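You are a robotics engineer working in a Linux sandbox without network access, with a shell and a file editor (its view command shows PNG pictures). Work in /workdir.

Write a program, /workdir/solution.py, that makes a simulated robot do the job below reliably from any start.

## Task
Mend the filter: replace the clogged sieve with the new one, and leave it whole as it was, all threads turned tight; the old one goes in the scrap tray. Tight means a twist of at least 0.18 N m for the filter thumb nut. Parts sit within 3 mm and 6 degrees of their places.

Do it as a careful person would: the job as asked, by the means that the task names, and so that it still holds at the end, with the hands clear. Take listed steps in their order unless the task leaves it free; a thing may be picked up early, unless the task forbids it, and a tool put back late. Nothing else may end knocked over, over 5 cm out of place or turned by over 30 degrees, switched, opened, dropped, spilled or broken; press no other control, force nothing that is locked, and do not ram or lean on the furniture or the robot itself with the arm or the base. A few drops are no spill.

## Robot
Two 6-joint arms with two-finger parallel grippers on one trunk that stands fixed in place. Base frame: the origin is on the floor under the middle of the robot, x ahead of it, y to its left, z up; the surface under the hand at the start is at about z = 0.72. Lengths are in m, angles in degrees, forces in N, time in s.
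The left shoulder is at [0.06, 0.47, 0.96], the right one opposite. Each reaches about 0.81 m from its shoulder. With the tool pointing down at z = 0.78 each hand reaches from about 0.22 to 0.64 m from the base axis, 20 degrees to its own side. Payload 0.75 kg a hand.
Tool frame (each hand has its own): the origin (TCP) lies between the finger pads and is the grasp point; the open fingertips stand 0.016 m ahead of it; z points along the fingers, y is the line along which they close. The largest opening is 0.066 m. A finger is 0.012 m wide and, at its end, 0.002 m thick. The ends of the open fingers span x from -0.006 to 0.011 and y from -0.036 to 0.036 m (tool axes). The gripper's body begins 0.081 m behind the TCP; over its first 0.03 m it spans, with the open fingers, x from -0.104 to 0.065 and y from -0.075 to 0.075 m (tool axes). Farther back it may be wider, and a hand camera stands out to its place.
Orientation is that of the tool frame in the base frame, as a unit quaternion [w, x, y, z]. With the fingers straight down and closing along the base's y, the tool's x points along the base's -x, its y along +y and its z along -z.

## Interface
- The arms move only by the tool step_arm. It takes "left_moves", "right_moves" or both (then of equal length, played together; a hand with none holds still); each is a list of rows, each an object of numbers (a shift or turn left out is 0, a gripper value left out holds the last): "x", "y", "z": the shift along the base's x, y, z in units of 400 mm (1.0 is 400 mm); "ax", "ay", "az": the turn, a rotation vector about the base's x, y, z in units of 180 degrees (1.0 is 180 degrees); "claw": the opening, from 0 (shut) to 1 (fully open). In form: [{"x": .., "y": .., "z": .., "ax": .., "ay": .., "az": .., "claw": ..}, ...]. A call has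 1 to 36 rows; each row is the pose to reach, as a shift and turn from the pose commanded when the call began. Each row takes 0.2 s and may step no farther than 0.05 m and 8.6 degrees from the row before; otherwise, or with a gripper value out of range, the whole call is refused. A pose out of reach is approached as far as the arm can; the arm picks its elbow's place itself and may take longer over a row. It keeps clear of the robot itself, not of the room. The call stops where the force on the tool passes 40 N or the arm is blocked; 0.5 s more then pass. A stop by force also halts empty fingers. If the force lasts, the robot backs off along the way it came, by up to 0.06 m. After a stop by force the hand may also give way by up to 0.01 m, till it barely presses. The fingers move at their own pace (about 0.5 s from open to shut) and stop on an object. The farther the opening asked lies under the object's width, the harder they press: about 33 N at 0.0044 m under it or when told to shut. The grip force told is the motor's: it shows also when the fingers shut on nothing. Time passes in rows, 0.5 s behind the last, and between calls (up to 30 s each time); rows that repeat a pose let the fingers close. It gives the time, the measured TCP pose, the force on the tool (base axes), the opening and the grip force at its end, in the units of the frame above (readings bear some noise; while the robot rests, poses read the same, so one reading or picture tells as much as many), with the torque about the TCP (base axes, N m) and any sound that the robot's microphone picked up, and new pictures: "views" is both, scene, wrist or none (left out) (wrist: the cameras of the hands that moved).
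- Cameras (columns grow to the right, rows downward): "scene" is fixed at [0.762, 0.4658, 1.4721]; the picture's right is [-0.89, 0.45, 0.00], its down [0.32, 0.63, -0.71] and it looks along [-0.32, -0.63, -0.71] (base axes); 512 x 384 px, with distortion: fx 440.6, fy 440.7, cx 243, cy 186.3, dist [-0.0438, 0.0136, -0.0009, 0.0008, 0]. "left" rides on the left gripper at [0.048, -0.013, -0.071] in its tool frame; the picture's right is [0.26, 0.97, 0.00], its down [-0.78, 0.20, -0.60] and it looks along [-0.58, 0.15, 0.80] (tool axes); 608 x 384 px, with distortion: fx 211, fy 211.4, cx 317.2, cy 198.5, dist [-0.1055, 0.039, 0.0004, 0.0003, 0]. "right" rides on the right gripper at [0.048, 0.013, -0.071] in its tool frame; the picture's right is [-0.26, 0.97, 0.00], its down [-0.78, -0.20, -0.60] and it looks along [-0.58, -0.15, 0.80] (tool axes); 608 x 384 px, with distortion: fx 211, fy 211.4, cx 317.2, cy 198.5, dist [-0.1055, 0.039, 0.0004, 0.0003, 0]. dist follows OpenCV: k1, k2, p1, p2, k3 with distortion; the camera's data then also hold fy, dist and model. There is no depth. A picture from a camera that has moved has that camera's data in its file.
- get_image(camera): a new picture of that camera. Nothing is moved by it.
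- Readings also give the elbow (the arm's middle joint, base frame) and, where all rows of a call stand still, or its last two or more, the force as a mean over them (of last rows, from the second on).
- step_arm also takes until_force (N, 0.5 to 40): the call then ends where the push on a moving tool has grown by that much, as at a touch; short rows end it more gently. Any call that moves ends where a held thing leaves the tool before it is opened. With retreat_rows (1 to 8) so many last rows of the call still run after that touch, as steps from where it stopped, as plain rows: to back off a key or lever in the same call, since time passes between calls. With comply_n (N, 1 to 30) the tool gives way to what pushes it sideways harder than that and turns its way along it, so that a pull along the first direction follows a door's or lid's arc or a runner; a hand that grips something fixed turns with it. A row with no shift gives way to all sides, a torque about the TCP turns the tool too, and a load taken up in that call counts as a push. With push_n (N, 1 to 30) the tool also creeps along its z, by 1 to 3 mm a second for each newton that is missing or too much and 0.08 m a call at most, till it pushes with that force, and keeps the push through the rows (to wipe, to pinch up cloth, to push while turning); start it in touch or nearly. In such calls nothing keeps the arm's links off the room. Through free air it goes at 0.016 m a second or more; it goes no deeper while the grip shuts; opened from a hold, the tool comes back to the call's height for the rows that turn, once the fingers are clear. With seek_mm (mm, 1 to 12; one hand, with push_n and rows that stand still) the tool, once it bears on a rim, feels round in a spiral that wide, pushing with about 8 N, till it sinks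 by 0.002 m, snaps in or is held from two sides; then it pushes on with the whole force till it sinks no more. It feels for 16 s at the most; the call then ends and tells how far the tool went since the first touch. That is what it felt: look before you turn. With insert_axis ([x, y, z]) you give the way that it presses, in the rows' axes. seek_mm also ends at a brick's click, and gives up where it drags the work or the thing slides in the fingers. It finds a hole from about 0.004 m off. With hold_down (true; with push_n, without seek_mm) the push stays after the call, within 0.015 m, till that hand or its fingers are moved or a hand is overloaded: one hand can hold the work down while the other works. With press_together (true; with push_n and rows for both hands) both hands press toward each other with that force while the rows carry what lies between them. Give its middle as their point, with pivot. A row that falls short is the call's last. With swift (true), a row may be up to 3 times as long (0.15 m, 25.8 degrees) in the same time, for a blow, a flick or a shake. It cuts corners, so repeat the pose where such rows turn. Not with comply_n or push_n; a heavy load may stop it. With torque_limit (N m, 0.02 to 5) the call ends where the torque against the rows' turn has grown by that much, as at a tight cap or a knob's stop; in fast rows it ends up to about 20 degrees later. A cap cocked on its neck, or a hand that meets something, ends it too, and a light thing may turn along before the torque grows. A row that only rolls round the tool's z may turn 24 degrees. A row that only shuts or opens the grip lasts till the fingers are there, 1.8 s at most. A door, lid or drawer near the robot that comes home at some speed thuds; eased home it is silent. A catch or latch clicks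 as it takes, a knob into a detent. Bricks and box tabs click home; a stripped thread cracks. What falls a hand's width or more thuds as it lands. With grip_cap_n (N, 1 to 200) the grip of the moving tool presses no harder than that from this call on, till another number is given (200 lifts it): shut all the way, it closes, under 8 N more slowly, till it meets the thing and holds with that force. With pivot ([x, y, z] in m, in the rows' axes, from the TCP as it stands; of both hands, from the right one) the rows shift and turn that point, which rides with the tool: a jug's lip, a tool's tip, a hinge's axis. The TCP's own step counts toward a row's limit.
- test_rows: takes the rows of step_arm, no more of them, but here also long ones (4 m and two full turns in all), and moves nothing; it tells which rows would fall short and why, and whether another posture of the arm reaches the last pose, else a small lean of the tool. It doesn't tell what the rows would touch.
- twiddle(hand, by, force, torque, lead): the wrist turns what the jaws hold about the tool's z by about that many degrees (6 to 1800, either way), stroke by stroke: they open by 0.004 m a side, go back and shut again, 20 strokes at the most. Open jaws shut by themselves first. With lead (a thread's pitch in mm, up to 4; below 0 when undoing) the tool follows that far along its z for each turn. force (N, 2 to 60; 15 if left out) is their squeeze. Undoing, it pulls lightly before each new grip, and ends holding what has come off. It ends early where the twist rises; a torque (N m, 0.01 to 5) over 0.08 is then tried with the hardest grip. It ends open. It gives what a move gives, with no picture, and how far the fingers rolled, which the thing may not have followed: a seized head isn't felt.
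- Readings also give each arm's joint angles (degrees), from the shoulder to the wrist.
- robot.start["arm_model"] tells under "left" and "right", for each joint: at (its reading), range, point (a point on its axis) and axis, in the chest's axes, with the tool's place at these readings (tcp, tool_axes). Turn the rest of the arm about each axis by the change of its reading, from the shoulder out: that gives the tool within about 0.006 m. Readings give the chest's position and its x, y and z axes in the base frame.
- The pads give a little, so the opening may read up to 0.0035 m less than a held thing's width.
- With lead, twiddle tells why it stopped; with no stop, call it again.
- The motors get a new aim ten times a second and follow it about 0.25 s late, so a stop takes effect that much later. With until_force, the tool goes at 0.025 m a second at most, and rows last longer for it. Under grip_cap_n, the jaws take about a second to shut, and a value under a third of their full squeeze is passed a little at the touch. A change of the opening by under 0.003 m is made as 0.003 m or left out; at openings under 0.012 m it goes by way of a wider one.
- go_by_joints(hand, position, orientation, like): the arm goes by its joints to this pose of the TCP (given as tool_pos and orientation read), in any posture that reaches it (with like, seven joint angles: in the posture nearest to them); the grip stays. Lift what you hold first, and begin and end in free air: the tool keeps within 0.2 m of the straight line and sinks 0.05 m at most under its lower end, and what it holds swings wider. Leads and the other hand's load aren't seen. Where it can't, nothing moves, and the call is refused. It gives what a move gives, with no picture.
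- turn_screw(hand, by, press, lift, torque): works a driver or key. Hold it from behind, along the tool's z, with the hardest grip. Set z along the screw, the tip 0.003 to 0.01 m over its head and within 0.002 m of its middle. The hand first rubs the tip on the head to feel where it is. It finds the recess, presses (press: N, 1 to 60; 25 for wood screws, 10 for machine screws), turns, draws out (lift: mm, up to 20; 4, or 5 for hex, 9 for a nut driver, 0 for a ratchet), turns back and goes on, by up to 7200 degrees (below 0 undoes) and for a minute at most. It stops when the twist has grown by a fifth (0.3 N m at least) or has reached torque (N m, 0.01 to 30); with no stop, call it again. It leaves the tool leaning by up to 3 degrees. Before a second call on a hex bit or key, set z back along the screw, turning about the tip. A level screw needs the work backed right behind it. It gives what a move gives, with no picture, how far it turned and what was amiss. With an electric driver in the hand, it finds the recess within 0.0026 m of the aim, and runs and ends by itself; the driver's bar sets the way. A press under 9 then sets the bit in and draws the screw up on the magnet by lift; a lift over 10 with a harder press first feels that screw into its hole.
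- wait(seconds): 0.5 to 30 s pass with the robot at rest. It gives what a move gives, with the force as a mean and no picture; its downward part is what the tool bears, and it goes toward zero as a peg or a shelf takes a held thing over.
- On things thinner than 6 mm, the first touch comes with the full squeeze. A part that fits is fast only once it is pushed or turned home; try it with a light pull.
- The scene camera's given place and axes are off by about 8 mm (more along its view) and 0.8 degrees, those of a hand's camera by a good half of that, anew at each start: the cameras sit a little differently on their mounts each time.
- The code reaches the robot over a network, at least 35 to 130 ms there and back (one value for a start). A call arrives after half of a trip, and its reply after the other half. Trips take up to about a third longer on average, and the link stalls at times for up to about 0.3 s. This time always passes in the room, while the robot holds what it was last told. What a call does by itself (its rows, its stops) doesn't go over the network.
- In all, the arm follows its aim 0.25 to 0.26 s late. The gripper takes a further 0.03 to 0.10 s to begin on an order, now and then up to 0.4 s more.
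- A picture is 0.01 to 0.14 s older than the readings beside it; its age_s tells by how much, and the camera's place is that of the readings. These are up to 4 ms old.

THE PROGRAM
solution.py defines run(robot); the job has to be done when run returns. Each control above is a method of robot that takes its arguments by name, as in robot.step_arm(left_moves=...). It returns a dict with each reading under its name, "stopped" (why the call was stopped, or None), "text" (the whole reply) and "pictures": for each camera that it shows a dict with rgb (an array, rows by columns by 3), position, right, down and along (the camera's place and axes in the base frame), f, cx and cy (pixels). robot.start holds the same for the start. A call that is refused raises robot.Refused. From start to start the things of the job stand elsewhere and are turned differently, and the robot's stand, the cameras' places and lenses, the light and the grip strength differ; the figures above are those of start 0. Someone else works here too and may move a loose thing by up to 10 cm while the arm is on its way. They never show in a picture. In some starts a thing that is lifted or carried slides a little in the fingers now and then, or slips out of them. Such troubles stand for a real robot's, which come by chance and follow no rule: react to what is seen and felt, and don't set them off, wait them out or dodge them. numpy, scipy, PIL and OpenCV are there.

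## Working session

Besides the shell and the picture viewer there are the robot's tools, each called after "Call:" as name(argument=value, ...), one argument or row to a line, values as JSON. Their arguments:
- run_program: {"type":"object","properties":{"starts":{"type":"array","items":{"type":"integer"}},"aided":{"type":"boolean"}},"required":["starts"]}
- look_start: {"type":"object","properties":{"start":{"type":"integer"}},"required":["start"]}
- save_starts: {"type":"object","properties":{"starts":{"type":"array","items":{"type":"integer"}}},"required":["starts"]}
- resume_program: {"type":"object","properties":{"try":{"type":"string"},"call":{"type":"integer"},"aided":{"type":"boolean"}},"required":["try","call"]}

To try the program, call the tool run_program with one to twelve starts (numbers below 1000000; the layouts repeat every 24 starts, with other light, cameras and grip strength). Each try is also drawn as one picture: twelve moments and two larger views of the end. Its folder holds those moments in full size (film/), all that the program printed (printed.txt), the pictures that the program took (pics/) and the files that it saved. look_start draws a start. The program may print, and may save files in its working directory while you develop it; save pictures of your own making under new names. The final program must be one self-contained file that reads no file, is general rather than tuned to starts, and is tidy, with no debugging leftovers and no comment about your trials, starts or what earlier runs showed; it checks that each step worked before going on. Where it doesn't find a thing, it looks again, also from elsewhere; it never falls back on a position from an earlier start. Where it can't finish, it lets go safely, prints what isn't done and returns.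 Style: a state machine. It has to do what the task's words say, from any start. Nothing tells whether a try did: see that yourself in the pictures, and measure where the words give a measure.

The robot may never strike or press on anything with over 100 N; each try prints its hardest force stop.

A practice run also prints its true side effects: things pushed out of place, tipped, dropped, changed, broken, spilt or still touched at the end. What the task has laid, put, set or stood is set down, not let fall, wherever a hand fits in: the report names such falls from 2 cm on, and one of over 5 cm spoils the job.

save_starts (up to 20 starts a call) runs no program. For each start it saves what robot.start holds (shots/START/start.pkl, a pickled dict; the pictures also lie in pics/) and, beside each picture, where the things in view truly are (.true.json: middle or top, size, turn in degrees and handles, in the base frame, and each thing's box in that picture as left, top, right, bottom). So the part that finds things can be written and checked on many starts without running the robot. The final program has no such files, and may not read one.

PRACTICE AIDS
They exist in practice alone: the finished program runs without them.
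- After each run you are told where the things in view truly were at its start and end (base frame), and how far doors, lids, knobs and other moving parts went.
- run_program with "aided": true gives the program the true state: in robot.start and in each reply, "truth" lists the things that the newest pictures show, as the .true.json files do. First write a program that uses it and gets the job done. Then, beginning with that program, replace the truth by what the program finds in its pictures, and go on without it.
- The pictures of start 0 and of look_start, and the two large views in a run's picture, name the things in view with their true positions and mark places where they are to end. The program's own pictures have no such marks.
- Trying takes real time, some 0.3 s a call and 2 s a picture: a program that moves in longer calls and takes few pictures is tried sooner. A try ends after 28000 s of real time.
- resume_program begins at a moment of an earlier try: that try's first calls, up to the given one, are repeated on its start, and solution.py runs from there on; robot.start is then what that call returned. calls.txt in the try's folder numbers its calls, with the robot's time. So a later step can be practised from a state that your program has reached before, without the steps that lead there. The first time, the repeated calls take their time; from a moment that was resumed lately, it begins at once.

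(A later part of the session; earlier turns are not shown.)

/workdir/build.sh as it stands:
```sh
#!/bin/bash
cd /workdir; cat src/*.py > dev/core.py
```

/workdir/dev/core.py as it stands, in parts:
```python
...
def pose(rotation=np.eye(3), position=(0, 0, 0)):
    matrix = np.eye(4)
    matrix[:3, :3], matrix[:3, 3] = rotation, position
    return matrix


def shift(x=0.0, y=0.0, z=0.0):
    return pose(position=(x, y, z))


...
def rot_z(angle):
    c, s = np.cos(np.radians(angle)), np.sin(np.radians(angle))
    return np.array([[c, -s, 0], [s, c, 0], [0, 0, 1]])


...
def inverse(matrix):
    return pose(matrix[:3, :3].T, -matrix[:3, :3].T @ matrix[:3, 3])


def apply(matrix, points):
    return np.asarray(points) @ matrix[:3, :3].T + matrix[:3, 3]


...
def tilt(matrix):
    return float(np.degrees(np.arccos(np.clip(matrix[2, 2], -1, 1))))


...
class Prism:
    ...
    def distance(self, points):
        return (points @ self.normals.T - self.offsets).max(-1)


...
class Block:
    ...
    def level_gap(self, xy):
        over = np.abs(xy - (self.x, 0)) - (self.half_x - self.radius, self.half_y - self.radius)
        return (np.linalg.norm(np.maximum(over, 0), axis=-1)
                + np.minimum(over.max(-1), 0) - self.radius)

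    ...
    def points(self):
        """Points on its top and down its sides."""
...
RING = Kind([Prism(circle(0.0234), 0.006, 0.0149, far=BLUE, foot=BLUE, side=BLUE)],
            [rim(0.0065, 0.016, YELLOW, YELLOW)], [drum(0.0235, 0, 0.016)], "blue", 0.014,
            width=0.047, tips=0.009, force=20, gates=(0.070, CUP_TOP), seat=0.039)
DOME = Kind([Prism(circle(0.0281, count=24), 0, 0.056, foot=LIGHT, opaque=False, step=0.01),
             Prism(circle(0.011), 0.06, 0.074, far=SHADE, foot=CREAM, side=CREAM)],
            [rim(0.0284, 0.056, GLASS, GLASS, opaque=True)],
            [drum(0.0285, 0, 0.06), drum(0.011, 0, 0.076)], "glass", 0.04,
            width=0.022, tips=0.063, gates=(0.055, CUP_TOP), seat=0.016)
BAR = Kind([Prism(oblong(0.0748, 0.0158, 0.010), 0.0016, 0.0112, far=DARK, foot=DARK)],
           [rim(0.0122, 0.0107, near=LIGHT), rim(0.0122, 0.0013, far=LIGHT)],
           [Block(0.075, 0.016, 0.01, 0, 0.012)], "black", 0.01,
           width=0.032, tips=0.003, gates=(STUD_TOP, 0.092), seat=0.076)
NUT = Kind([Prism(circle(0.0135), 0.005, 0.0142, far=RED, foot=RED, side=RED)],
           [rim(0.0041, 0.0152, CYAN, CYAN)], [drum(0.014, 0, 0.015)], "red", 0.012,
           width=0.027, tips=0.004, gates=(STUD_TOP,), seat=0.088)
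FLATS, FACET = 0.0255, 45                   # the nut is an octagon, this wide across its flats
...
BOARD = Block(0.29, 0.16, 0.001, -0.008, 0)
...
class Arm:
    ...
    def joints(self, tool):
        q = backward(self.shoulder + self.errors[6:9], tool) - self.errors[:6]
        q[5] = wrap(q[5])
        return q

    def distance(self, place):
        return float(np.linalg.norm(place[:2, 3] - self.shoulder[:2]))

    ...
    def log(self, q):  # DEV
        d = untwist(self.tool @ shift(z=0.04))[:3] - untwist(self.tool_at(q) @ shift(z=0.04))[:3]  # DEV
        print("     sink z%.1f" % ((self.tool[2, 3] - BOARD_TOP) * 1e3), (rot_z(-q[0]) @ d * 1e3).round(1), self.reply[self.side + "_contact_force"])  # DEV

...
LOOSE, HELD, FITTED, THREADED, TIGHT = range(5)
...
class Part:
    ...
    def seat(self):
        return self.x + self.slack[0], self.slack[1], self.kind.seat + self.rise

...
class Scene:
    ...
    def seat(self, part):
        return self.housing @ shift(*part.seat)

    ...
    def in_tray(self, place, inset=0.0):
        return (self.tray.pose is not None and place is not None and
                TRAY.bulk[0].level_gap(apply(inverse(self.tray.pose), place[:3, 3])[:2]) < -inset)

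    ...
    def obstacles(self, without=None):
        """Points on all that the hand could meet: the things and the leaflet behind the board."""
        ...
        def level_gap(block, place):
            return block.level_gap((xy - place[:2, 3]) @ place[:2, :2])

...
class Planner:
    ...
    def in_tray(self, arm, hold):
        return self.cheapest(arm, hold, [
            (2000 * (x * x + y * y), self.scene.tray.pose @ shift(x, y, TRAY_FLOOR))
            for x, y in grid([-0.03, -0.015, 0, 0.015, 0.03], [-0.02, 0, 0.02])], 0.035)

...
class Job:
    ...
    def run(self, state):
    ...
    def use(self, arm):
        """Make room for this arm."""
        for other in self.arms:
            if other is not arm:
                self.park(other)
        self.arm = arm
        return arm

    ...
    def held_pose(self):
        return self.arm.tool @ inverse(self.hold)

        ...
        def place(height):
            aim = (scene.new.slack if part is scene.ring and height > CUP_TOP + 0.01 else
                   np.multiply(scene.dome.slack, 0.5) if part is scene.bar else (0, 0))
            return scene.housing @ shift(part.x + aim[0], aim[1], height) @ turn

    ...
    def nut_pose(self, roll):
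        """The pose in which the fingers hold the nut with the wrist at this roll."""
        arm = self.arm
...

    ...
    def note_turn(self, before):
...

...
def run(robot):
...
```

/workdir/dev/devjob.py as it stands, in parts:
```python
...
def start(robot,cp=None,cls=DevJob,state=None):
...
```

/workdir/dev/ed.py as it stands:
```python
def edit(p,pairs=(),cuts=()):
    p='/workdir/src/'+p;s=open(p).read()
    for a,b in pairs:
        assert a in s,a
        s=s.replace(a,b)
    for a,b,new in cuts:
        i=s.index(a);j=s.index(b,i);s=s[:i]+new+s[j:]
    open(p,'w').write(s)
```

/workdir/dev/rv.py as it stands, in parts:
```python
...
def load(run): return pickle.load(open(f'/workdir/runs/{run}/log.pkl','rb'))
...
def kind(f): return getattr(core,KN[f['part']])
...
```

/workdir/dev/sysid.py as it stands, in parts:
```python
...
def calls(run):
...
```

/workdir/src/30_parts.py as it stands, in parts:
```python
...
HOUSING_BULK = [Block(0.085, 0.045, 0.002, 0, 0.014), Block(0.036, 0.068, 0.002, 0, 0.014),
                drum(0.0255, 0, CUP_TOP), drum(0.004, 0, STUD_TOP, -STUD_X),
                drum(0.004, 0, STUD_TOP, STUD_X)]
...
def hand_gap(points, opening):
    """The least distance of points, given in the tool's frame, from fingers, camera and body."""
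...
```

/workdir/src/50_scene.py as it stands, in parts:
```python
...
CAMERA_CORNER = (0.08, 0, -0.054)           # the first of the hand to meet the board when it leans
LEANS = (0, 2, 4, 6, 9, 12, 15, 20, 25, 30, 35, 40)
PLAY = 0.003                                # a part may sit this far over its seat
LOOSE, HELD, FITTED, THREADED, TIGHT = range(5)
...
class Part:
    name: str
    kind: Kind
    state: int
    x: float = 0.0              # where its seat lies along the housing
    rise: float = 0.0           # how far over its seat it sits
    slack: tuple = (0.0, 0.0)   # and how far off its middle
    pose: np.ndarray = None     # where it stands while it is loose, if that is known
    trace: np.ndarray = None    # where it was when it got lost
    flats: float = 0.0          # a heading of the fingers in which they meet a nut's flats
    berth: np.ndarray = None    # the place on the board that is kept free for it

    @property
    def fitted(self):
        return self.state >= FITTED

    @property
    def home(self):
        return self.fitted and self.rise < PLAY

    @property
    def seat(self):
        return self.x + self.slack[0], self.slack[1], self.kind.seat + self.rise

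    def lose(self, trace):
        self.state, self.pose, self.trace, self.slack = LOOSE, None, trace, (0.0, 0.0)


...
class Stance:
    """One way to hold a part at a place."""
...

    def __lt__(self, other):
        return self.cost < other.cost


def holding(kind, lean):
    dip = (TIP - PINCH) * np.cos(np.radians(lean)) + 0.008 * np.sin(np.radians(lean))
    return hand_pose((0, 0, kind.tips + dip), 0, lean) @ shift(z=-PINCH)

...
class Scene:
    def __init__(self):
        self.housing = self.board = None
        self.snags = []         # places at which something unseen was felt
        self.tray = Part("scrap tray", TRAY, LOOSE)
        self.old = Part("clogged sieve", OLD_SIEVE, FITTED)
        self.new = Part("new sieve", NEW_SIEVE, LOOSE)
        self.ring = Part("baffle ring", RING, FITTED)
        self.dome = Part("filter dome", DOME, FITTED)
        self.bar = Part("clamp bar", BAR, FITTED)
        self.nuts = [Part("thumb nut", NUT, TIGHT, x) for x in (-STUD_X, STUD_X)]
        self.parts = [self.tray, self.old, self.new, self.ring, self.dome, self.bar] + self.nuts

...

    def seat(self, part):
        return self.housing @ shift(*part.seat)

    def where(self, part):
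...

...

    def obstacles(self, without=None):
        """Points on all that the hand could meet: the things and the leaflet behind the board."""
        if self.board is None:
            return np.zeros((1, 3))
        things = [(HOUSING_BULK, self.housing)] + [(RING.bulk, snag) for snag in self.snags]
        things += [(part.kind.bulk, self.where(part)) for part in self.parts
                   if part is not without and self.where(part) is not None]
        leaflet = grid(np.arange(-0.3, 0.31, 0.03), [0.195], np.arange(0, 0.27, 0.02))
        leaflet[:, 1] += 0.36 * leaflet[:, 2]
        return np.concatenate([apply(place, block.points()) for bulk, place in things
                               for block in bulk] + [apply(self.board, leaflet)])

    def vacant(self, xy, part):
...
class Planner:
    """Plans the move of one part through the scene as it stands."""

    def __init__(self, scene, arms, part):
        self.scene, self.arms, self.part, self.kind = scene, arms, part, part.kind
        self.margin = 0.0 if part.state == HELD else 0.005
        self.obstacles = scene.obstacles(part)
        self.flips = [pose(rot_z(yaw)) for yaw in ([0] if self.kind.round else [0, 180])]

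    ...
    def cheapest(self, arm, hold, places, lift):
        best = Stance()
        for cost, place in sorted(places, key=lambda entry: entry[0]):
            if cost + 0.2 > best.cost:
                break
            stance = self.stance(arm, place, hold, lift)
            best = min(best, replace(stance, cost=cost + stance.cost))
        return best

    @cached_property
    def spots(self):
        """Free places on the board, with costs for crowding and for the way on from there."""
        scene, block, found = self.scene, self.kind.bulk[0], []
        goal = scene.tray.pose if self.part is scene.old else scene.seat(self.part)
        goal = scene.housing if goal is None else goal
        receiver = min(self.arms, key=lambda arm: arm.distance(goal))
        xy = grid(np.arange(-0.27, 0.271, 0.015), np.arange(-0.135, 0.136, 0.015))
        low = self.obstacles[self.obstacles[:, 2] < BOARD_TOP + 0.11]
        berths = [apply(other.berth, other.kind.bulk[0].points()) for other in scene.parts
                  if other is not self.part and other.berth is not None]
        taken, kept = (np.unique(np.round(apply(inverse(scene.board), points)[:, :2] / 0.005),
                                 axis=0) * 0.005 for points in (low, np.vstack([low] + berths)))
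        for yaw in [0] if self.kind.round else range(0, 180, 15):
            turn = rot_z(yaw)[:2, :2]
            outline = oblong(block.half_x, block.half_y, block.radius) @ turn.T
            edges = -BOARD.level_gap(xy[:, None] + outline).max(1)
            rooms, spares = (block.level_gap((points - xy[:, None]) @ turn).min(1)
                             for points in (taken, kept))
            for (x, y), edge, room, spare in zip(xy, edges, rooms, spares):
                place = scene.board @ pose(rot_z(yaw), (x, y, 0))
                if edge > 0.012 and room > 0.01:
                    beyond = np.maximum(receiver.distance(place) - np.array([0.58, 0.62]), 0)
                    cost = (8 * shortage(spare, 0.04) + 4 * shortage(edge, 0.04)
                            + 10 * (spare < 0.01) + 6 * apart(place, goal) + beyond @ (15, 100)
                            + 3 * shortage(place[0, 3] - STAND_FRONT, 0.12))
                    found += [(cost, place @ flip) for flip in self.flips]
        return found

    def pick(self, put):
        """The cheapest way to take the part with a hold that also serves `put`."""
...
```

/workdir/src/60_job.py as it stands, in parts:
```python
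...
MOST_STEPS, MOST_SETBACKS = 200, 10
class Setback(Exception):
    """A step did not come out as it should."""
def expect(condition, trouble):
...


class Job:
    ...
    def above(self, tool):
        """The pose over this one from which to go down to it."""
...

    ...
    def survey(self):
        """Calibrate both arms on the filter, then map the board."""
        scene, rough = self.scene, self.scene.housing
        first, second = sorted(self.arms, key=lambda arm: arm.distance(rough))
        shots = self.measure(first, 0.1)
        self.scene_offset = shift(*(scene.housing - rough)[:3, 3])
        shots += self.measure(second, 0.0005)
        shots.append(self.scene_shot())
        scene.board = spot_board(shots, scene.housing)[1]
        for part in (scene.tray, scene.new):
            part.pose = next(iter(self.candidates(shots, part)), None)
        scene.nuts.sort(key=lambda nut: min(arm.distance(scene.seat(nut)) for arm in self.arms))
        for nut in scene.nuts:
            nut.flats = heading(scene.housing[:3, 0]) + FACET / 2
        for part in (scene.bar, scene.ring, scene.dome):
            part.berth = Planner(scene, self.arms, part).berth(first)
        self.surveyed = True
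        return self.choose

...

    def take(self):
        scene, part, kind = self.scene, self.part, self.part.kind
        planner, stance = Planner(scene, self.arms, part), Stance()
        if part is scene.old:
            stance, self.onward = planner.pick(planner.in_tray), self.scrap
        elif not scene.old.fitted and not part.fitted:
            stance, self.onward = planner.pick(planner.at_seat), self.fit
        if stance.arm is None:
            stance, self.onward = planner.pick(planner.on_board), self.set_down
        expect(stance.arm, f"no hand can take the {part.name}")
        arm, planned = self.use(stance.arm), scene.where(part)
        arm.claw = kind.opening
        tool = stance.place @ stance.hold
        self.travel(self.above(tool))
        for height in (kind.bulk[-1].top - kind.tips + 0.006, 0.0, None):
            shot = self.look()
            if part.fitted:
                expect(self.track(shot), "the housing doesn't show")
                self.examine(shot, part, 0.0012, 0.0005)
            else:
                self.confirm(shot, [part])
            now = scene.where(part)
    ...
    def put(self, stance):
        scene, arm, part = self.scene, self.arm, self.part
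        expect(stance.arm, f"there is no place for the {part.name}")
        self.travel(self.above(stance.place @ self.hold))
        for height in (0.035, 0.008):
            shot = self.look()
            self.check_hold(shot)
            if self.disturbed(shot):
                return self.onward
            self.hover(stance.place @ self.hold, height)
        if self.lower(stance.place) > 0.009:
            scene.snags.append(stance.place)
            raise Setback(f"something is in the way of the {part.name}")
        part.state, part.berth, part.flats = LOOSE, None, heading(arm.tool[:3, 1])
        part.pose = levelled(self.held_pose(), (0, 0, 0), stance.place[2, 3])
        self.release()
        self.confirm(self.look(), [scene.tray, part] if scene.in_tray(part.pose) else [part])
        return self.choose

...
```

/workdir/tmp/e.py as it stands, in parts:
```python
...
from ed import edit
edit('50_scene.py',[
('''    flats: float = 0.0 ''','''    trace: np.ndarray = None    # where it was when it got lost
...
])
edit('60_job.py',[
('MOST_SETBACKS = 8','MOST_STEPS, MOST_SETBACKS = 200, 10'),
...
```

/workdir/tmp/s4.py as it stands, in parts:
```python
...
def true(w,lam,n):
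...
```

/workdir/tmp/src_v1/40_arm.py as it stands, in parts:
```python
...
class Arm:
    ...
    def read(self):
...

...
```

```bash
cd /workdir; cat dev/plan.py | head -60; ls shots/2 shots/2/pics; python - <<'E'
import json,glob
for n in (2,):
    for f in glob.glob(f'/workdir/shots/{n}/pics/*scene*.true.json'):
        print(open(f).read()[:900])
E
grep -n "^REACH\|^WRIST_TO" src/10*; cat src/10_geometry.py | sed -n 1,131p
```

```text
import sys,json,glob,time;sys.path.insert(0,'/workdir/dev');sys.path.insert(0,'/workdir')
from core import *
import pickle
np.set_printoptions(precision=3,suppress=True)
class R: pass
def setup(st):
    d=pickle.load(open(f'/workdir/shots/{st}/start.pkl','rb'));T={}
    for f in glob.glob(f'/workdir/shots/{st}/pics/*.true.json'):
        for t in json.load(open(f))['things']:
            if 'centre' in t: T[t['name']]=t
    P=lambda n:pose(rot_z(T[n]['yaw']),T[n]['centre'][:2]+[.728])
    r=R();r.start=d;arms=[Arm(r,'left'),Arm(r,'right')];sc=Scene()
    sc.housing=P('filter dome');sc.board=P('filter service board');sc.tray.pose=P('scrap tray');sc.new.pose=P('new sieve')
    return sc,arms
def desc(s):
    if s.cost==np.inf: return 'NONE'
    t=s.place@s.hold;return '%s l%.0f r%.0f c%.1f'%(s.arm.side[0],180-tilt(t),s.arm.joints(t)[5],s.cost)
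def picture(sc,size=330):
    im=np.full((size,size,3),255,np.uint8);f=lambda p:(int(size/2-p[1]*size/.8),int(size-(p[0]-.1)*size/.8))
    cv2.polylines(im,[np.array([f(p) for p in apply(sc.board,np.c_[oblong(.29,.16,.001),np.zeros(16)])])],True,(200,120,0))
    for p in sc.obstacles(): cv2.circle(im,f(p),1,(0,0,0),-1)
    return im
if __name__=='__main__':
  from mont import mont
  ims=[]
  for st in map(int,sys.argv[1:]) if sys.argv[1:] else range(24):
    sc,arms=setup(st);t0=time.time();out=[]
    main=min(arms,key=lambda a:a.distance(sc.housing))
    for part in (sc.bar,sc.ring,sc.dome):
        P=Planner(sc,arms,part);part.berth=min(replace(s,cost=s.cost+lean/6) for lean in(0,12) for s in [P.on_board(main,holding(part.kind,lean))]).place
    if 0:
        P=Planner(sc,arms,sc.new);s=P.pick(P.on_board);p=P.on_board(s.arm,s.hold);sc.new.pose=p.place;out.append('relay '+desc(s))
    for part in sc.cover[::-1]+[sc.old]:
        P=Planner(sc,arms,part);put=P.in_tray if part is sc.old else P.on_board
        s=P.pick(put)
        if s.cost==np.inf: out.append(part.name[-4:]+' NONE');part.state=LOOSE;continue
        p=put(s.arm,s.hold);part.state=LOOSE;part.pose=p.place;part.berth=None
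        out.append(part.name[-4:]+' '+desc(s))
    P=Planner(sc,arms,sc.new);s=P.pick(P.at_seat);out.append('new '+desc(s))
    if s.arm is None or 180-tilt(s.place@s.hold)>16:
        s=P.pick(P.on_board);p=P.on_board(s.arm,s.hold);sc.new.pose=p.place;out.append('relay '+desc(s));P=Planner(sc,arms,sc.new);out.append(desc(P.pick(P.at_seat)))
    print(st,' | '.join(out),'%.0fs'%(time.time()-t0),flush=True);im=picture(sc);cv2.putText(im,str(st),(4,14),0,.5,(0,0,255));ims.append(im)
  mont(ims,'/workdir/tmp/a.png',6,1)
shots/2:
pics
start.pkl

shots/2/pics:
000_left.json
000_left.png
000_left.true.json
000_right.json
000_right.png
000_right.true.json
000_scene.json
000_scene.png
000_scene.true.json
{"time_s": 0.0, "things": [{"name": "filter housing", "centre": [0.41, -0.007, 0.78], "size": [0.17, 0.112, 0.105], "yaw": -133.0, "tilt": 0, "foot_top_z": [0.728, 0.833], "box": [234, 185, 295, 276]}, {"name": "new sieve", "centre": [0.652, 0.122, 0.755], "size": [0.04, 0.04, 0.054], "yaw": -135.0, "tilt": 0, "foot_top_z": [0.728, 0.782], "box": [175, 328, 198, 353]}, {"name": "baffle ring", "centre": [0.402, 0.0, 0.775], "size": [0.047, 0.047, 0.016], "yaw": -133.0, "tilt": 0, "foot_top_z": [0.767, 0.783], "box": [258, 219, 281, 235]}, {"name": "filter dome", "centre": [0.402, 0.0, 0.782], "size": [0.057, 0.057, 0.076], "yaw": -133.0, "tilt": 0, "foot_top_z": [0.744, 0.82], "box": [255, 209, 283, 246]}, {"name": "clamp bar", "centre": [0.402, 0.0, 0.81], "size": [0.15, 0.032, 0.012], "yaw": -133.0, "tilt": 0, "foot_top_z": [0.804, 0.816], "box": [255, 189, 283, 249]}, {"name": "filter 
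98:WRIST_TO_TCP = 0.1998
99:REACH = 0.590
import itertools
from dataclasses import dataclass, replace
from functools import cached_property, partial

import cv2
import numpy as np
from scipy.optimize import least_squares
from scipy.spatial.transform import Rotation

# --------------------------------------------------------------------------------------
# Geometry. Poses are 4 x 4 matrices, lengths are metres, angles are degrees.
# --------------------------------------------------------------------------------------

UP = np.array([0.0, 0.0, 1.0])


def pose(rotation=np.eye(3), position=(0, 0, 0)):
    matrix = np.eye(4)
    matrix[:3, :3], matrix[:3, 3] = rotation, position
    return matrix


def shift(x=0.0, y=0.0, z=0.0):
    return pose(position=(x, y, z))


def rot_y(angle):
    c, s = np.cos(np.radians(angle)), np.sin(np.radians(angle))
    return np.array([[c, 0, s], [0, 1, 0], [-s, 0, c]])


def rot_z(angle):
    c, s = np.cos(np.radians(angle)), np.sin(np.radians(angle))
    return np.array([[c, -s, 0], [s, c, 0], [0, 0, 1]])


def from_vector(turn):
    return Rotation.from_rotvec(turn, degrees=True).as_matrix()


def to_vector(rotation):
    return Rotation.from_matrix(rotation).as_rotvec(degrees=True)


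def twist(values):
    """The pose for three shifts and a rotation vector."""
    return pose(from_vector(values[3:]), values[:3])


def untwist(matrix):
    return np.r_[matrix[:3, 3], to_vector(matrix[:3, :3])]


def inverse(matrix):
    return pose(matrix[:3, :3].T, -matrix[:3, :3].T @ matrix[:3, 3])


def apply(matrix, points):
    return np.asarray(points) @ matrix[:3, :3].T + matrix[:3, 3]


def unit(vectors):
    return vectors / np.maximum(np.linalg.norm(vectors, axis=-1, keepdims=True), 1e-12)


def heading(vector):
    return float(np.degrees(np.arctan2(vector[1], vector[0])))


def wrap(angle, period=360.0):
    return (angle + period / 2) % period - period / 2


def tilt(matrix):
    return float(np.degrees(np.arccos(np.clip(matrix[2, 2], -1, 1))))


def levelled(matrix, point, height):
    """The upright pose at this height that agrees with `matrix` at one of its points."""
    result = pose(rot_z(heading(matrix[:3, 0])), (0, 0, height))
    result[:2, 3] = (apply(matrix, point) - apply(result, point))[:2]
    return result


def apart(a, b):
    """The level distance between two poses."""
    return float(np.linalg.norm(a[:2, 3] - b[:2, 3]))


def hand_pose(position, yaw, lean=0.0):
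    """Fingers down, the camera looking towards `yaw`, the tips swung that way by `lean`."""
    return pose(rot_z(yaw) @ rot_y(180 - lean), position)


# The arm: base turn, shoulder, elbow, forearm roll, wrist pitch, wrist roll.
UPPER_ARM = np.array([0.0595, 0.0, 0.3])
FOREARM = 0.3
WRIST_TO_TCP = 0.1998
REACH = 0.590


def forward(shoulder, q):
    upper = rot_z(q[0]) @ rot_y(q[1])
    fore = upper @ rot_y(q[2])
    hand = fore @ rot_z(q[3]) @ rot_y(q[4]) @ rot_z(q[5])
    return pose(hand, shoulder + upper @ UPPER_ARM + fore[:, 2] * FOREARM
                + hand[:, 2] * WRIST_TO_TCP)


def backward(shoulder, tool):
    wrist = tool[:3, 3] - tool[:3, 2] * WRIST_TO_TCP - shoulder
    upper, crook = np.linalg.norm(UPPER_ARM), np.arctan2(UPPER_ARM[0], UPPER_ARM[2])
    bend = np.arccos(np.clip((wrist @ wrist - upper ** 2 - FOREARM ** 2)
                             / (2 * upper * FOREARM), -1, 1))
    rise = (np.arctan2(np.hypot(*wrist[:2]), wrist[2])
            - np.arctan2(FOREARM * np.sin(bend), upper + FOREARM * np.cos(bend)))
    base, pitch, elbow = heading(wrist), np.degrees(rise - crook), np.degrees(bend + crook)
    rest = (rot_z(base) @ rot_y(pitch + elbow)).T @ tool[:3, :3]
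    return np.array([base, pitch, elbow, heading(rest[:2, 2]), tilt(rest),
                     heading((-rest[2, 0], rest[2, 1]))])


def jacobian(kinematics, q, point=np.zeros(3)):
    """Motion of a point of the tool, and the tool's turn, for one degree of each joint."""
    here = kinematics(q)
    columns = []
    for step in np.eye(6) * 0.01:
        there = kinematics(q + step)
        columns.append(np.r_[apply(there, point) - apply(here, point),
                             to_vector(there[:3, :3] @ here[:3, :3].T)] / 0.01)
    return np.array(columns).T
```

```bash
cd /workdir; cat > dev/plansim.py <<'E'
"""planning-only Monte Carlo: real decisions, teleporting arms"""
import sys,json,glob,time,io,contextlib,pickle,os
os.environ['OMP_NUM_THREADS']='1';os.environ['OPENBLAS_NUM_THREADS']='1'
sys.path.insert(0,'/workdir/dev');sys.path.insert(0,'/workdir')
import core
from core import *
np.set_printoptions(precision=3,suppress=True)
class Rb:
    class Refused(Exception): pass
class TArm(Arm):
    width=0.06
    opening=property(lambda s:s.width)
    def move(s,*g,**k): s.q=s.joints(g[-1])
    def settle(s,g,*a,**k): s.move(g);return 0
    def anchor(s): pass
    def grip(s,o): s.claw=s.width=o
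    def clamp(s,f): k=s.job.part.kind;s.width=FLATS if k is NUT else k.width
class J(Job):
    def __init__(s,st,seed,jit):
        s.rng=g=np.random.default_rng(seed*100+st);r=Rb();r.start=pickle.load(open(f'/workdir/shots/{st}/start.pkl','rb'));T={}
        for f in glob.glob(f'/workdir/shots/{st}/pics/*.true.json'):
            for t in json.load(open(f))['things']:
                if 'centre' in t: T[t['name']]=t
        super().__init__(r);s.arms=[TArm(r,x) for x in('left','right')];s.arm=s.arms[0];s.log=[]
        for a in s.arms: a.job=s;a.errors[6:9]=g.normal(0,.003,3);a.errors[:6]=g.normal(0,[1.5,.5,.5,2,2,2])
        P=lambda n:pose(rot_z(T[n]['yaw']),T[n]['centre'][:2]+[.728])
        b=P('filter service board');M=b@pose(rot_z(g.uniform(-4,4)*jit),(*g.uniform(-.015,.015,2)*jit,0))@inverse(b)
        s.T={n:M@P(n) for n in('filter dome','filter service board','scrap tray','new sieve')}
        s.T['filter dome']=s.T['filter dome']@pose(rot_z(g.uniform(-12,12)*jit),(*g.uniform(-.015,.015,2)*jit,0))
        s.moved=g.random()<.5*jit;s.when=g.integers(0,11);s.takes=0
    def checkpoint(s,state): pass
    def say(s,*a): pass
    def find_filter(s): s.scene.housing=s.T['filter dome'];s.scene.board=s.T['filter service board'];return s.survey
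    def measure(s,a,l): return []
    def scene_shot(s): return None
    def candidates(s,shots,p): return [s.T[p.name]]
    def travel(s,g): s.arm.move(g)
    def hover(s,*a): pass
    def look(s): return None
    def track(s,shot): return True
    def examine(s,*a,**k): return 0.0
    def confirm(s,*a): pass
    def check_hold(s,*a): pass
    def disturbed(s,*a): return False
    def enter(s,*a): return True
    def lower(s,place,sway=0):
        s.arm.move(place@s.hold);t=place@s.hold;c=''
        if not sway: c='(%.2f,%.2f)'%tuple(place[:2,3])
        s.log.append('%s%s%s%.0f%s'%(s.part.name[:3] if s.part.kind not in(NUT,RING,DOME,BAR) else s.part.name[-4:].strip(),'>' if sway else '_',s.arm.side[0],180-tilt(t),c));s.coworker();return 0
    def coworker(s):
        s.takes+=1;sc=s.scene;g=s.rng
        if s.moved and s.takes>s.when:
            s.moved=False;c=[p for p in sc.parts if p.state==LOOSE and p.pose is not None and p is not sc.old and not(p is sc.tray and sc.in_tray(sc.old.pose))]
            if not c: return
            p=c[g.integers(len(c))];obs=sc.obstacles(p)
            if s.part is not p: obs=np.r_[obs,apply(s.held_pose(),s.part.kind.bulk[0].points())]
            for _ in range(200):
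                a=g.uniform(0,6.3);q=shift(*g.uniform(.04,.1)*np.array([np.cos(a),np.sin(a)]))@p.pose
                pts=apply(q,p.kind.bulk[0].points())
                if p.kind.bulk[0].level_gap(apply(inverse(q),obs[obs[:,2]<.85])[:,:2]).min()>.02 and BOARD.level_gap(apply(inverse(sc.board),pts)[:,:2]).max()<0 and pts[:,0].min()>.23 and min(x.distance(q) for x in s.arms)<max(.62,min(x.distance(p.pose) for x in s.arms)):
                    p.pose=q;s.log.append('MOVED '+p.name);return
    def go_to_nut(s,way): s.use(min(s.arms,key=lambda a:a.distance(s.scene.seat(s.part))))
    def grasp_nut(s,way,f): s.arm.move(s.nut_pose(-way*146));s.arm.clamp(f)
    def turn_nut(s,roll,*a,**k):
        b=s.arm.q[5];s.arm.q=np.r_[s.arm.q[:5],roll];s.note_turn(b);return True
    def screw_on(s): s.part.rise=0;s.part.state=TIGHT;return s.choose
    def inspect(s): return None
core.spot_board=lambda shots,h:(1,CUR.T['filter service board'])
def one(a):
    global CUR
    st,seed,jit=a;j=CUR=J(st,seed,jit);out=io.StringIO();t=time.time()
    with contextlib.redirect_stdout(out): j.run(j.choose)
    L=[l for l in out.getvalue().splitlines() if l.startswith(('Set','Not','The','Trace','  File'))];ok='mended' in L[-1]
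    n=len([l for l in j.log if not l.startswith('MOVED')])
    return st,seed,ok,n,' '.join(j.log[:24]),sorted(set(L[:-1])),time.time()-t
if __name__=='__main__':
    from multiprocessing import Pool
    from collections import Counter
    jit=float(sys.argv[1]);seeds=eval(sys.argv[2]);sts=eval(sys.argv[3]) if sys.argv[3:] else range(24)
    with Pool(2) as p: R=p.map(one,[(st,sd,jit) for st in sts for sd in seeds],1)
    for r in R:
        if not r[2] or r[5] or r[3]>14 or len(R)<9: print(*r[:6])
    print('ok',sum(r[2] for r in R),'of',len(R),sorted(Counter(r[3] for r in R).items()),'mean %.1fs'%np.mean([r[6] for r in R]))
E
time python dev/plansim.py 0 'range(6)' '[2]'
```

```text
2 0 True 12 nut_r0(0.44,-0.13) nut_l0(0.53,0.14) bar_l15(0.59,0.14) dome_l2(0.49,0.09) ring_r0(0.28,-0.10) clo_r0(0.35,-0.21) new>l30 ring>r0 dome>l2 bar>l15 nut>r0 nut>l0 []
2 1 True 12 nut_r0(0.44,-0.13) nut_l0(0.53,0.14) bar_l15(0.59,0.14) dome_l4(0.49,0.09) ring_r0(0.28,-0.10) clo_r0(0.35,-0.21) new>l30 ring>r0 dome>l4 bar>l15 nut>r0 nut>l2 []
2 2 True 12 nut_r0(0.44,-0.13) nut_l0(0.55,0.12) bar_l0(0.54,0.17) dome_l6(0.51,0.07) ring_r2(0.28,-0.10) clo_r2(0.35,-0.21) new>l30 ring>r2 dome>l6 bar>l0 nut>r0 nut>l4 []
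2 3 True 12 nut_r0(0.44,-0.13) nut_l0(0.53,0.14) bar_l15(0.59,0.14) dome_l2(0.49,0.09) ring_r0(0.28,-0.10) clo_r0(0.35,-0.21) new>l30 ring>r0 dome>l2 bar>l15 nut>r0 nut>l0 []
2 4 True 12 nut_r0(0.44,-0.13) nut_l0(0.53,0.14) bar_l15(0.59,0.14) dome_l2(0.49,0.09) ring_r2(0.28,-0.10) clo_r2(0.35,-0.21) new>l30 ring>r2 dome>l2 bar>l15 nut>r0 nut>l0 []
2 5 True 12 nut_r0(0.44,-0.13) nut_l0(0.53,0.14) bar_l15(0.59,0.14) dome_l4(0.49,0.09) ring_r0(0.28,-0.10) clo_r0(0.35,-0.21) new>l30 ring>r0 dome>l4 bar>l15 nut>r0 nut>l0 []
ok 6 of 6 [(12, 6)] mean 6.2s
real	0m19.847s
user	0m35.032s
sys	0m2.991s
```

```bash
cd /workdir; time python dev/plansim.py 1 'range(6)' | cut -c1-420
```

```text
1 0 False 6 nut_r0(0.30,-0.15) nut_l13(0.52,0.12) bar_r6(0.41,-0.17) dome_r9(0.41,-0.26) ring_r6(0.31,-0.08) clo_r12(0.57,-0.13) ['Setback: no hand can take the new sieve']
1 4 False 6 nut_r0(0.43,-0.15) nut_l2(0.24,-0.10) bar_r9(0.34,-0.15) dome_l6(0.54,0.13) ring_l6(0.61,0.21) clo_r15(0.57,-0.13) ['Setback: no hand can take the new sieve']
19 1 False 9 nut_r0(0.42,-0.26) nut_r7(0.38,-0.30) bar_r0(0.27,-0.12) dome_r0(0.34,-0.02) ring_r0(0.46,-0.20) clo_r0(0.33,-0.21) new>l35 ring>r0 dome>r0 ['Setback: no hand can take the clamp bar']
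ok 141 of 144 [(6, 2), (9, 1), (12, 137), (13, 3), (14, 1)] mean 5.6s
real	6m56.966s
user	12m41.417s
sys	1m0.344s
```

```bash
cd /workdir; cat > /tmp/e1.py <<'E'
import sys;sys.path.insert(0,'dev')
from ed import edit
edit('30_parts.py',[
('''    @property
    def opening(self):
        return self.width + 0.018
''','''    @property
    def opening(self):
        return self.width + 0.018

    @cached_property
    def points(self):
        return np.concatenate([block.points() for block in self.bulk])
'''),
])
edit('50_scene.py',[
('30, 35, 40)','30, 35, 40, 45)'),
('''    def __lt__(self, other):
        return self.cost < other.cost
''','''    def __lt__(self, other):
        return self.cost < other.cost

    @property
    def tool(self):
        return self.place @ self.hold
'''),
('''        self.snags = []         # places at which something unseen was felt
''','''        self.snags = []         # places at which something unseen was felt
        self.access = None      # the pose and opening of a hand for which room is kept
'''),
('''    def obstacles(self, without=None):
''','''    def obstacles(self, *without):
'''),
('''        things = [(HOUSING_BULK, self.housing)] + [(RING.bulk, snag) for snag in self.snags]
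        things += [(part.kind.bulk, self.where(part)) for part in self.parts
                   if part is not without and self.where(part) is not None]
''','''        things = [(block.points(), self.housing) for block in HOUSING_BULK]
        things += [(RING.points, snag) for snag in self.snags]
        things += [(part.kind.points, self.where(part)) for part in self.parts
                   if part not in without and self.where(part) is not None]
'''),
('''        return np.concatenate([apply(place, block.points()) for bulk, place in things
                               for block in bulk] + [apply(self.board, leaflet)])
''','''        return np.concatenate([apply(place, points) for points, place in things]
                              + [apply(self.board, leaflet)])

    def hinders(self, kind, place):
        """Whether a thing at this place stands in the room that is kept for a hand."""
        if self.access is None:
            return False
        tool, opening = self.access
        return hand_gap(apply(inverse(tool) @ place, kind.points), opening) < 0.012
'''),
('''    def __init__(self, scene, arms, part):
        self.scene, self.arms, self.part, self.kind = scene, arms, part, part.kind
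        self.margin = 0.0 if part.state == HELD else 0.005
        self.obstacles = scene.obstacles(part)
''','''    def __init__(self, scene, arms, part, margin=0.005, ignored=()):
        self.scene, self.arms, self.part, self.kind = scene, arms, part, part.kind
        self.margin = 0.0 if part.state == HELD else margin
        self.obstacles = scene.obstacles(part, *ignored)
'''),
('''            stance = self.stance(arm, place, hold, lift)
            best = min(best, replace(stance, cost=cost + stance.cost))
''','''            stance = self.stance(arm, place, hold, lift)
            if cost + stance.cost < best.cost:
                cost += stance.cost + 40 * self.scene.hinders(self.kind, place)
                best = min(best, replace(stance, cost=cost))
'''),
('''        berths = [apply(other.berth, other.kind.bulk[0].points()) for other in scene.parts
''','''        berths = [apply(other.berth, other.kind.points) for other in scene.parts
'''),
])
edit('60_job.py',[
('''        for part in (scene.bar, scene.ring, scene.dome):
            part.berth''','''        if scene.new.pose is not None:
            self.reserve(scene.new)
        for part in (scene.bar, scene.ring, scene.dome):
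            part.berth'''),
('''    def take(self):
        scene, part, kind = self.scene, self.part, self.part.kind
        planner, stance = Planner(scene, self.arms, part), Stance()
        if part is scene.old:
            stance, self.onward = planner.pick(planner.in_tray), self.scrap
        elif not scene.old.fitted and not part.fitted:
            stance, self.onward = planner.pick(planner.at_seat), self.fit
        if stance.arm is None:
            stance, self.onward = planner.pick(planner.on_board), self.set_down
        expect(stance.arm, f"no hand can take the {part.name}")
        arm, planned = self.use(stance.arm), scene.where(part)
        arm.claw = kind.opening
        tool = stance.place @ stance.hold
''','''    def plan(self):
        """How to take the part at hand: for its place if its turn has come and one hold serves
        for the whole way, else for the board."""
        scene, part = self.scene, self.part
        due = not scene.old.fitted and not part.fitted and all(
            under.fitted for under in itertools.takewhile(lambda other: other is not part,
                                                          scene.stack))
        for margin in (0.005, 0.0):
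            planner = Planner(scene, self.arms, part, margin)
            ways = ([(planner.in_tray, self.scrap)] if part is scene.old else
                    [(planner.at_seat, self.fit)] if due else [])
            for put, self.onward in ways + [(planner.on_board, self.set_down)]:
                stance = planner.pick(put)
                if stance.arm:
                    return stance
        return None

    def reserve(self, part):
        """Keep room for a hand to take this part; returns the loose parts that stand in it."""
        scene = self.scene
        loose = [other for other in scene.stack if other is not part and not other.fitted]
        stance = Planner(scene, self.arms, part, 0.003, loose).pick(lambda arm, hold: Stance(0.0))
        scene.access = (stance.tool, part.kind.opening) if stance.arm else None
        return [other for other in loose if scene.hinders(other.kind, other.pose)]

    def make_room(self):
        """Take a part out of the way of the hand; if none is in it, look afresh."""
        part, in_the_way = self.part, self.reserve(self.part)
        if in_the_way and self.setbacks < MOST_SETBACKS:
            self.part, self.setbacks = in_the_way[0], self.setbacks + 1
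            return self.take
        if not part.fitted:
            part.lose(part.pose)
        raise Setback(f"no hand can take the {part.name}")

    def take(self):
        scene, part, kind, stance = self.scene, self.part, self.part.kind, self.plan()
        if stance is None:
            return self.make_room
        arm, planned, tool = self.use(stance.arm), scene.where(part), stance.tool
        arm.claw = kind.opening
'''),
('''        self.travel(self.above(stance.place @ self.hold))
''','''        self.travel(self.above(stance.tool))
'''),
])
E
python /tmp/e1.py; ./build.sh; time python dev/plansim.py 1 '[0,1,4]' '[1,19]' | cut -c1-420;  python dev/plansim.py 0 'range(4)' '[2]'
```

```text
1 0 True 12 nut_r0(0.30,-0.15) nut_l13(0.52,0.12) bar_r6(0.41,-0.17) dome_r9(0.41,-0.26) ring_r6(0.31,-0.08) clo_r12(0.57,-0.13) new>l45 ring>r6 dome>r9 bar>r6 nut>r0 nut>l15 []
1 1 True 12 nut_r0(0.43,-0.14) nut_l2(0.61,0.25) bar_r12(0.34,-0.12) dome_l6(0.53,0.12) ring_l4(0.57,0.18) clo_r25(0.59,-0.11) new>l35 ring>l4 dome>l6 bar>r12 nut>r0 nut>l6 []
1 4 True 12 nut_r0(0.43,-0.15) nut_l2(0.24,-0.10) bar_r6(0.33,-0.16) dome_r9(0.34,-0.09) ring_l6(0.54,0.13) clo_r15(0.57,-0.13) new>l45 ring>l6 dome>r9 bar>r6 nut>r0 nut>l20 []
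19 0 True 12 nut_r0(0.32,0.01) nut_r4(0.41,-0.26) bar_r0(0.27,-0.11) dome_r9(0.38,0.05) ring_r0(0.46,-0.18) clo_r0(0.33,-0.20) new>l30 ring>r0 dome>r9 bar>r4 nut>r0 nut>r6 []
19 1 True 12 nut_r0(0.42,-0.26) nut_r7(0.38,-0.30) bar_r0(0.27,-0.12) dome_r0(0.34,-0.02) ring_r0(0.46,-0.20) clo_r0(0.33,-0.21) new>l35 ring>r0 dome>r0 bar>r0 nut>r0 nut>r9 []
19 4 True 12 nut_r0(0.42,-0.25) nut_r10(0.38,-0.30) bar_r0(0.34,0.02) dome_r0(0.27,-0.11) ring_r0(0.46,-0.19) clo_r0(0.33,-0.20) new>l30 ring>r0 dome>r0 bar>r0 nut>r0 nut>r12 []
ok 6 of 6 [(12, 6)] mean 6.0s
2 0 True 12 nut_r0(0.44,-0.13) nut_l0(0.53,0.14) bar_l15(0.59,0.14) dome_l2(0.49,0.09) ring_r0(0.28,-0.10) clo_r0(0.35,-0.21) new>l30 ring>r0 dome>l2 bar>l15 nut>r0 nut>l0 []
2 1 True 12 nut_r0(0.44,-0.13) nut_l0(0.53,0.14) bar_l15(0.59,0.14) dome_l4(0.49,0.09) ring_r0(0.28,-0.10) clo_r0(0.35,-0.21) new>l30 ring>r0 dome>l4 bar>l15 nut>r0 nut>l2 []
2 2 True 12 nut_r0(0.44,-0.13) nut_l0(0.55,0.12) bar_l0(0.54,0.17) dome_l6(0.51,0.07) ring_r2(0.28,-0.10) clo_r2(0.35,-0.21) new>l30 ring>r2 dome>l6 bar>l0 nut>r0 nut>l4 []
2 3 True 12 nut_r0(0.44,-0.13) nut_l0(0.53,0.14) bar_l15(0.59,0.14) dome_l2(0.49,0.09) ring_r0(0.28,-0.10) clo_r0(0.35,-0.21) new>l30 ring>r0 dome>l2 bar>l15 nut>r0 nut>l0 []
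ok 4 of 4 [(12, 4)] mean 6.3s
real	0m18.977s
user	0m33.779s
sys	0m3.096s
```

```bash
cd /workdir; cat > /tmp/e1.py <<'E'
import sys;sys.path.insert(0,'dev')
from ed import edit
edit('50_scene.py',[
('''    def seat(self, part):
        return self.housing''','''    def due(self, part):
        """Whether it is this part's turn to be fitted."""
        waiting = [other for other in self.stack if not other.fitted]
        return not self.old.fitted and waiting[:1] == [part]

    def seat(self, part):
        return self.housing'''),
])
edit('60_job.py',[
('''        due = not scene.old.fitted and not part.fitted and all(
            under.fitted for under in itertools.takewhile(lambda other: other is not part,
                                                          scene.stack))
''',''),
('if due else []','if scene.due(part) else []'),
])
E
python /tmp/e1.py; ./build.sh; cat > /tmp/t2.py <<'E'
import sys;sys.path.insert(0,'/workdir/dev')
import plansim;from plansim import *
for seed in range(3):
    j=plansim.CUR=J(2,seed,0);j.find_filter();j.survey();sc=j.scene
    for p,(x,y,a) in zip([sc.ring,sc.dome,sc.bar]+sc.nuts+[sc.old],[(.28,-.103,0),(.585,.121,0),(.533,.09,-44),(.427,-.124,0),(.567,.183,0),(.345,-.213,0)]):
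        p.state=LOOSE;p.berth=None;p.pose=pose(rot_z(a),(x,y,.728))
    j.run(j.choose);print(j.log,j.setbacks)
E
python /tmp/t2.py 2>&1 | grep -v "^SITS"; time python dev/plansim.py 1 'range(6,12)' | cut -c1-420
```

```text
The filter is mended.
['dome_l30(0.53,-0.01)', 'new>l30', 'ring>r0', 'dome>r20', 'bar>l6', 'nut>r0', 'nut>l2'] 1
The filter is mended.
['dome_l30(0.53,-0.01)', 'new>l30', 'ring>r0', 'dome>r20', 'bar>l9', 'nut>r0', 'nut>l4'] 1
The filter is mended.
['new>l25', 'ring>r2', 'dome>l12', 'bar>l6', 'nut>r0', 'nut>l2'] 0
ok 144 of 144 [(12, 138), (13, 6)] mean 5.5s
real	6m45.112s
user	12m25.222s
sys	0m54.399s
```

```bash
cd /workdir; for s in 51 53 55 66 68; do echo == $s; cat runs/048_start$s/printed.txt; grep -n "go_by_joints" runs/048_start$s/calls.txt | cut -d: -f2 | tr '\n' ';'; awk '{print $4,$5,$6}' runs/048_start$s/calls.txt | sort | uniq -c | tr '\n' ';'; ls runs/048_start$s/pics | wc -l; done; ls runs/048_start68/pics | head -8; cat runs/048_start68/pics/010_*.json | head -c 600; cat dev/harness.py
```

```text
== 51
Setback: stopped in row 4 (left hand): the held thing left the tool; the commanded pose is now the measured one
The filter is mended.
2 2.1 s go_by_joints;4 6.9 s go_by_joints;328 458.0 s go_by_joints;    138 get_image  ;      3 go_by_joints  ;    958 step_arm  ;282
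== 53
Setback: the thumb nut doesn't go in
The filter is mended.
2 2.3 s go_by_joints;4 7.1 s go_by_joints;970 1265.3 s go_by_joints;    157 get_image  ;      3 go_by_joints  ;   1260 step_arm  ;320
== 55
Setback: the fingers missed the nut
The filter is mended.
2 2.2 s go_by_joints;4 6.7 s go_by_joints;1140 1440.5 s go_by_joints;    145 get_image  ;      3 go_by_joints  ;   1154 step_arm  ;296
== 66
Setback: the fingers missed the nut
The filter is mended.
2 2.2 s go_by_joints;4 7.1 s go_by_joints;1392 1699.6 s go_by_joints;    157 get_image  ;      3 go_by_joints  ;   1340 step_arm  ;320
== 68
Setback: the nut doesn't show on its stud
The filter is mended.
2 2.2 s go_by_joints;4 7.0 s go_by_joints;490 562.5 s go_by_joints;    160 get_image  ;      3 go_by_joints  ;   1256 step_arm  ;326
000_left.json
000_left.png
000_right.json
000_right.png
000_scene.json
000_scene.png
001_scene.json
001_scene.png
{"position": [0.3391, -0.0305, 0.9758], "right": [0.5461, 0.8349, -0.0681], "down": [0.7057, -0.4149, 0.5743], "along": [0.4513, -0.3617, -0.8158], "f": 211.0, "cx": 317.2, "cy": 198.5, "fy": 211.4, "dist": [-0.1055, 0.039, 0.0004, 0.0003, 0], "model": "radial", "age_s": 0.029}import pickle,time,io,os,numpy as np
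np.set_printoptions(precision=4,suppress=True,linewidth=170)
class Logged:
    cap=1750
    def __init__(s,robot,n=0):
        s._r=robot;s.Refused=robot.Refused;s.start=robot.start;s.log=[('start',{},robot.start)];s.n=n;s.lastreply=robot.start;s.things={}
    def __getattr__(s,n):
        def f(**kw):
            s.n+=1
            if s.n>s.cap: raise RuntimeError('call cap')
            try: o=getattr(s._r,n)(**kw)
            except s.Refused as e:
                s.log.append((n,kw,('refused',str(e))));print('REFUSED',s.n,n,e);raise
            k=dict(o);k['n']=s.n
            if 'pictures' in k: k['pictures']={c:{a:(b if a!='rgb' else ('jpg',__import__('cv2').imencode('.png',np.asarray(b,np.uint8))[1])) for a,b in p.items()} for c,p in k['pictures'].items()}
            s.log.append((n,kw,k));s.lastreply=o
            if o.get('stopped'): print('STOPPED',s.n,o['stopped'])
            return o
        return f
    def note(s,k,v): s.log.append(('note',k,v))
    def save(s): pickle.dump(s.log,open('log.pkl','wb'))
    def tr(s,n):
        return [(t['centre'],t['yaw'],t['tilt']) for t in s.lastreply.get('truth',[]) if n in t['name'] and 'centre' in t]
```

```bash
cd /workdir; cat > dev/near.py <<'E'
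"""near.py RUN call n_before n_after: montage of the pictures around a call"""
import sys,glob,cv2,numpy as np
run,c,a,b=sys.argv[1],*map(int,sys.argv[2:5])
L=[l.split() for l in open(f'/workdir/runs/{run}/calls.txt')];G=[int(l[0]) for l in L if l[3]=='get_image']
k=sum(g<c for g in G);ims=[]
for i in range(k-a,min(k+b,len(G))):
    f=glob.glob(f'/workdir/runs/{run}/pics/{i+1:03d}_*.png')[0];im=cv2.imread(f)
    im=cv2.resize(im,(608,384)) if 'scene' in f else im
    if 'scene' not in f and len(sys.argv)<6: im=cv2.resize(im[60:300,150:530],(608,384),interpolation=cv2.INTER_CUBIC)
    im=cv2.resize(im,(426,269),interpolation=cv2.INTER_AREA);cv2.putText(im,'%d %s'%(G[i],f.split('_')[-1][:1]),(4,18),0,.6,(0,255,255),2);ims.append(im)
while len(ims)%3: ims.append(ims[0]*0)
cv2.imwrite('/workdir/tmp/a.png',np.vstack([np.hstack(ims[i:i+3]) for i in range(0,len(ims),3)]));print(G[max(k-a-25,0):k+b])
E
python dev/near.py 048_start68 490 5 4
```

```text
Traceback (most recent call last):
  File "/workdir/dev/near.py", line 7, in <module>
    f=glob.glob(f'/workdir/runs/{run}/pics/{i+1:03d}_*.png')[0];im=cv2.imread(f)
      ~~~~~~~~~~~~~~~~~~~~~~~~~~~~~~~~~~~~~~~~~~~~~~~~~~~~~~^^^
IndexError: list index out of range
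```

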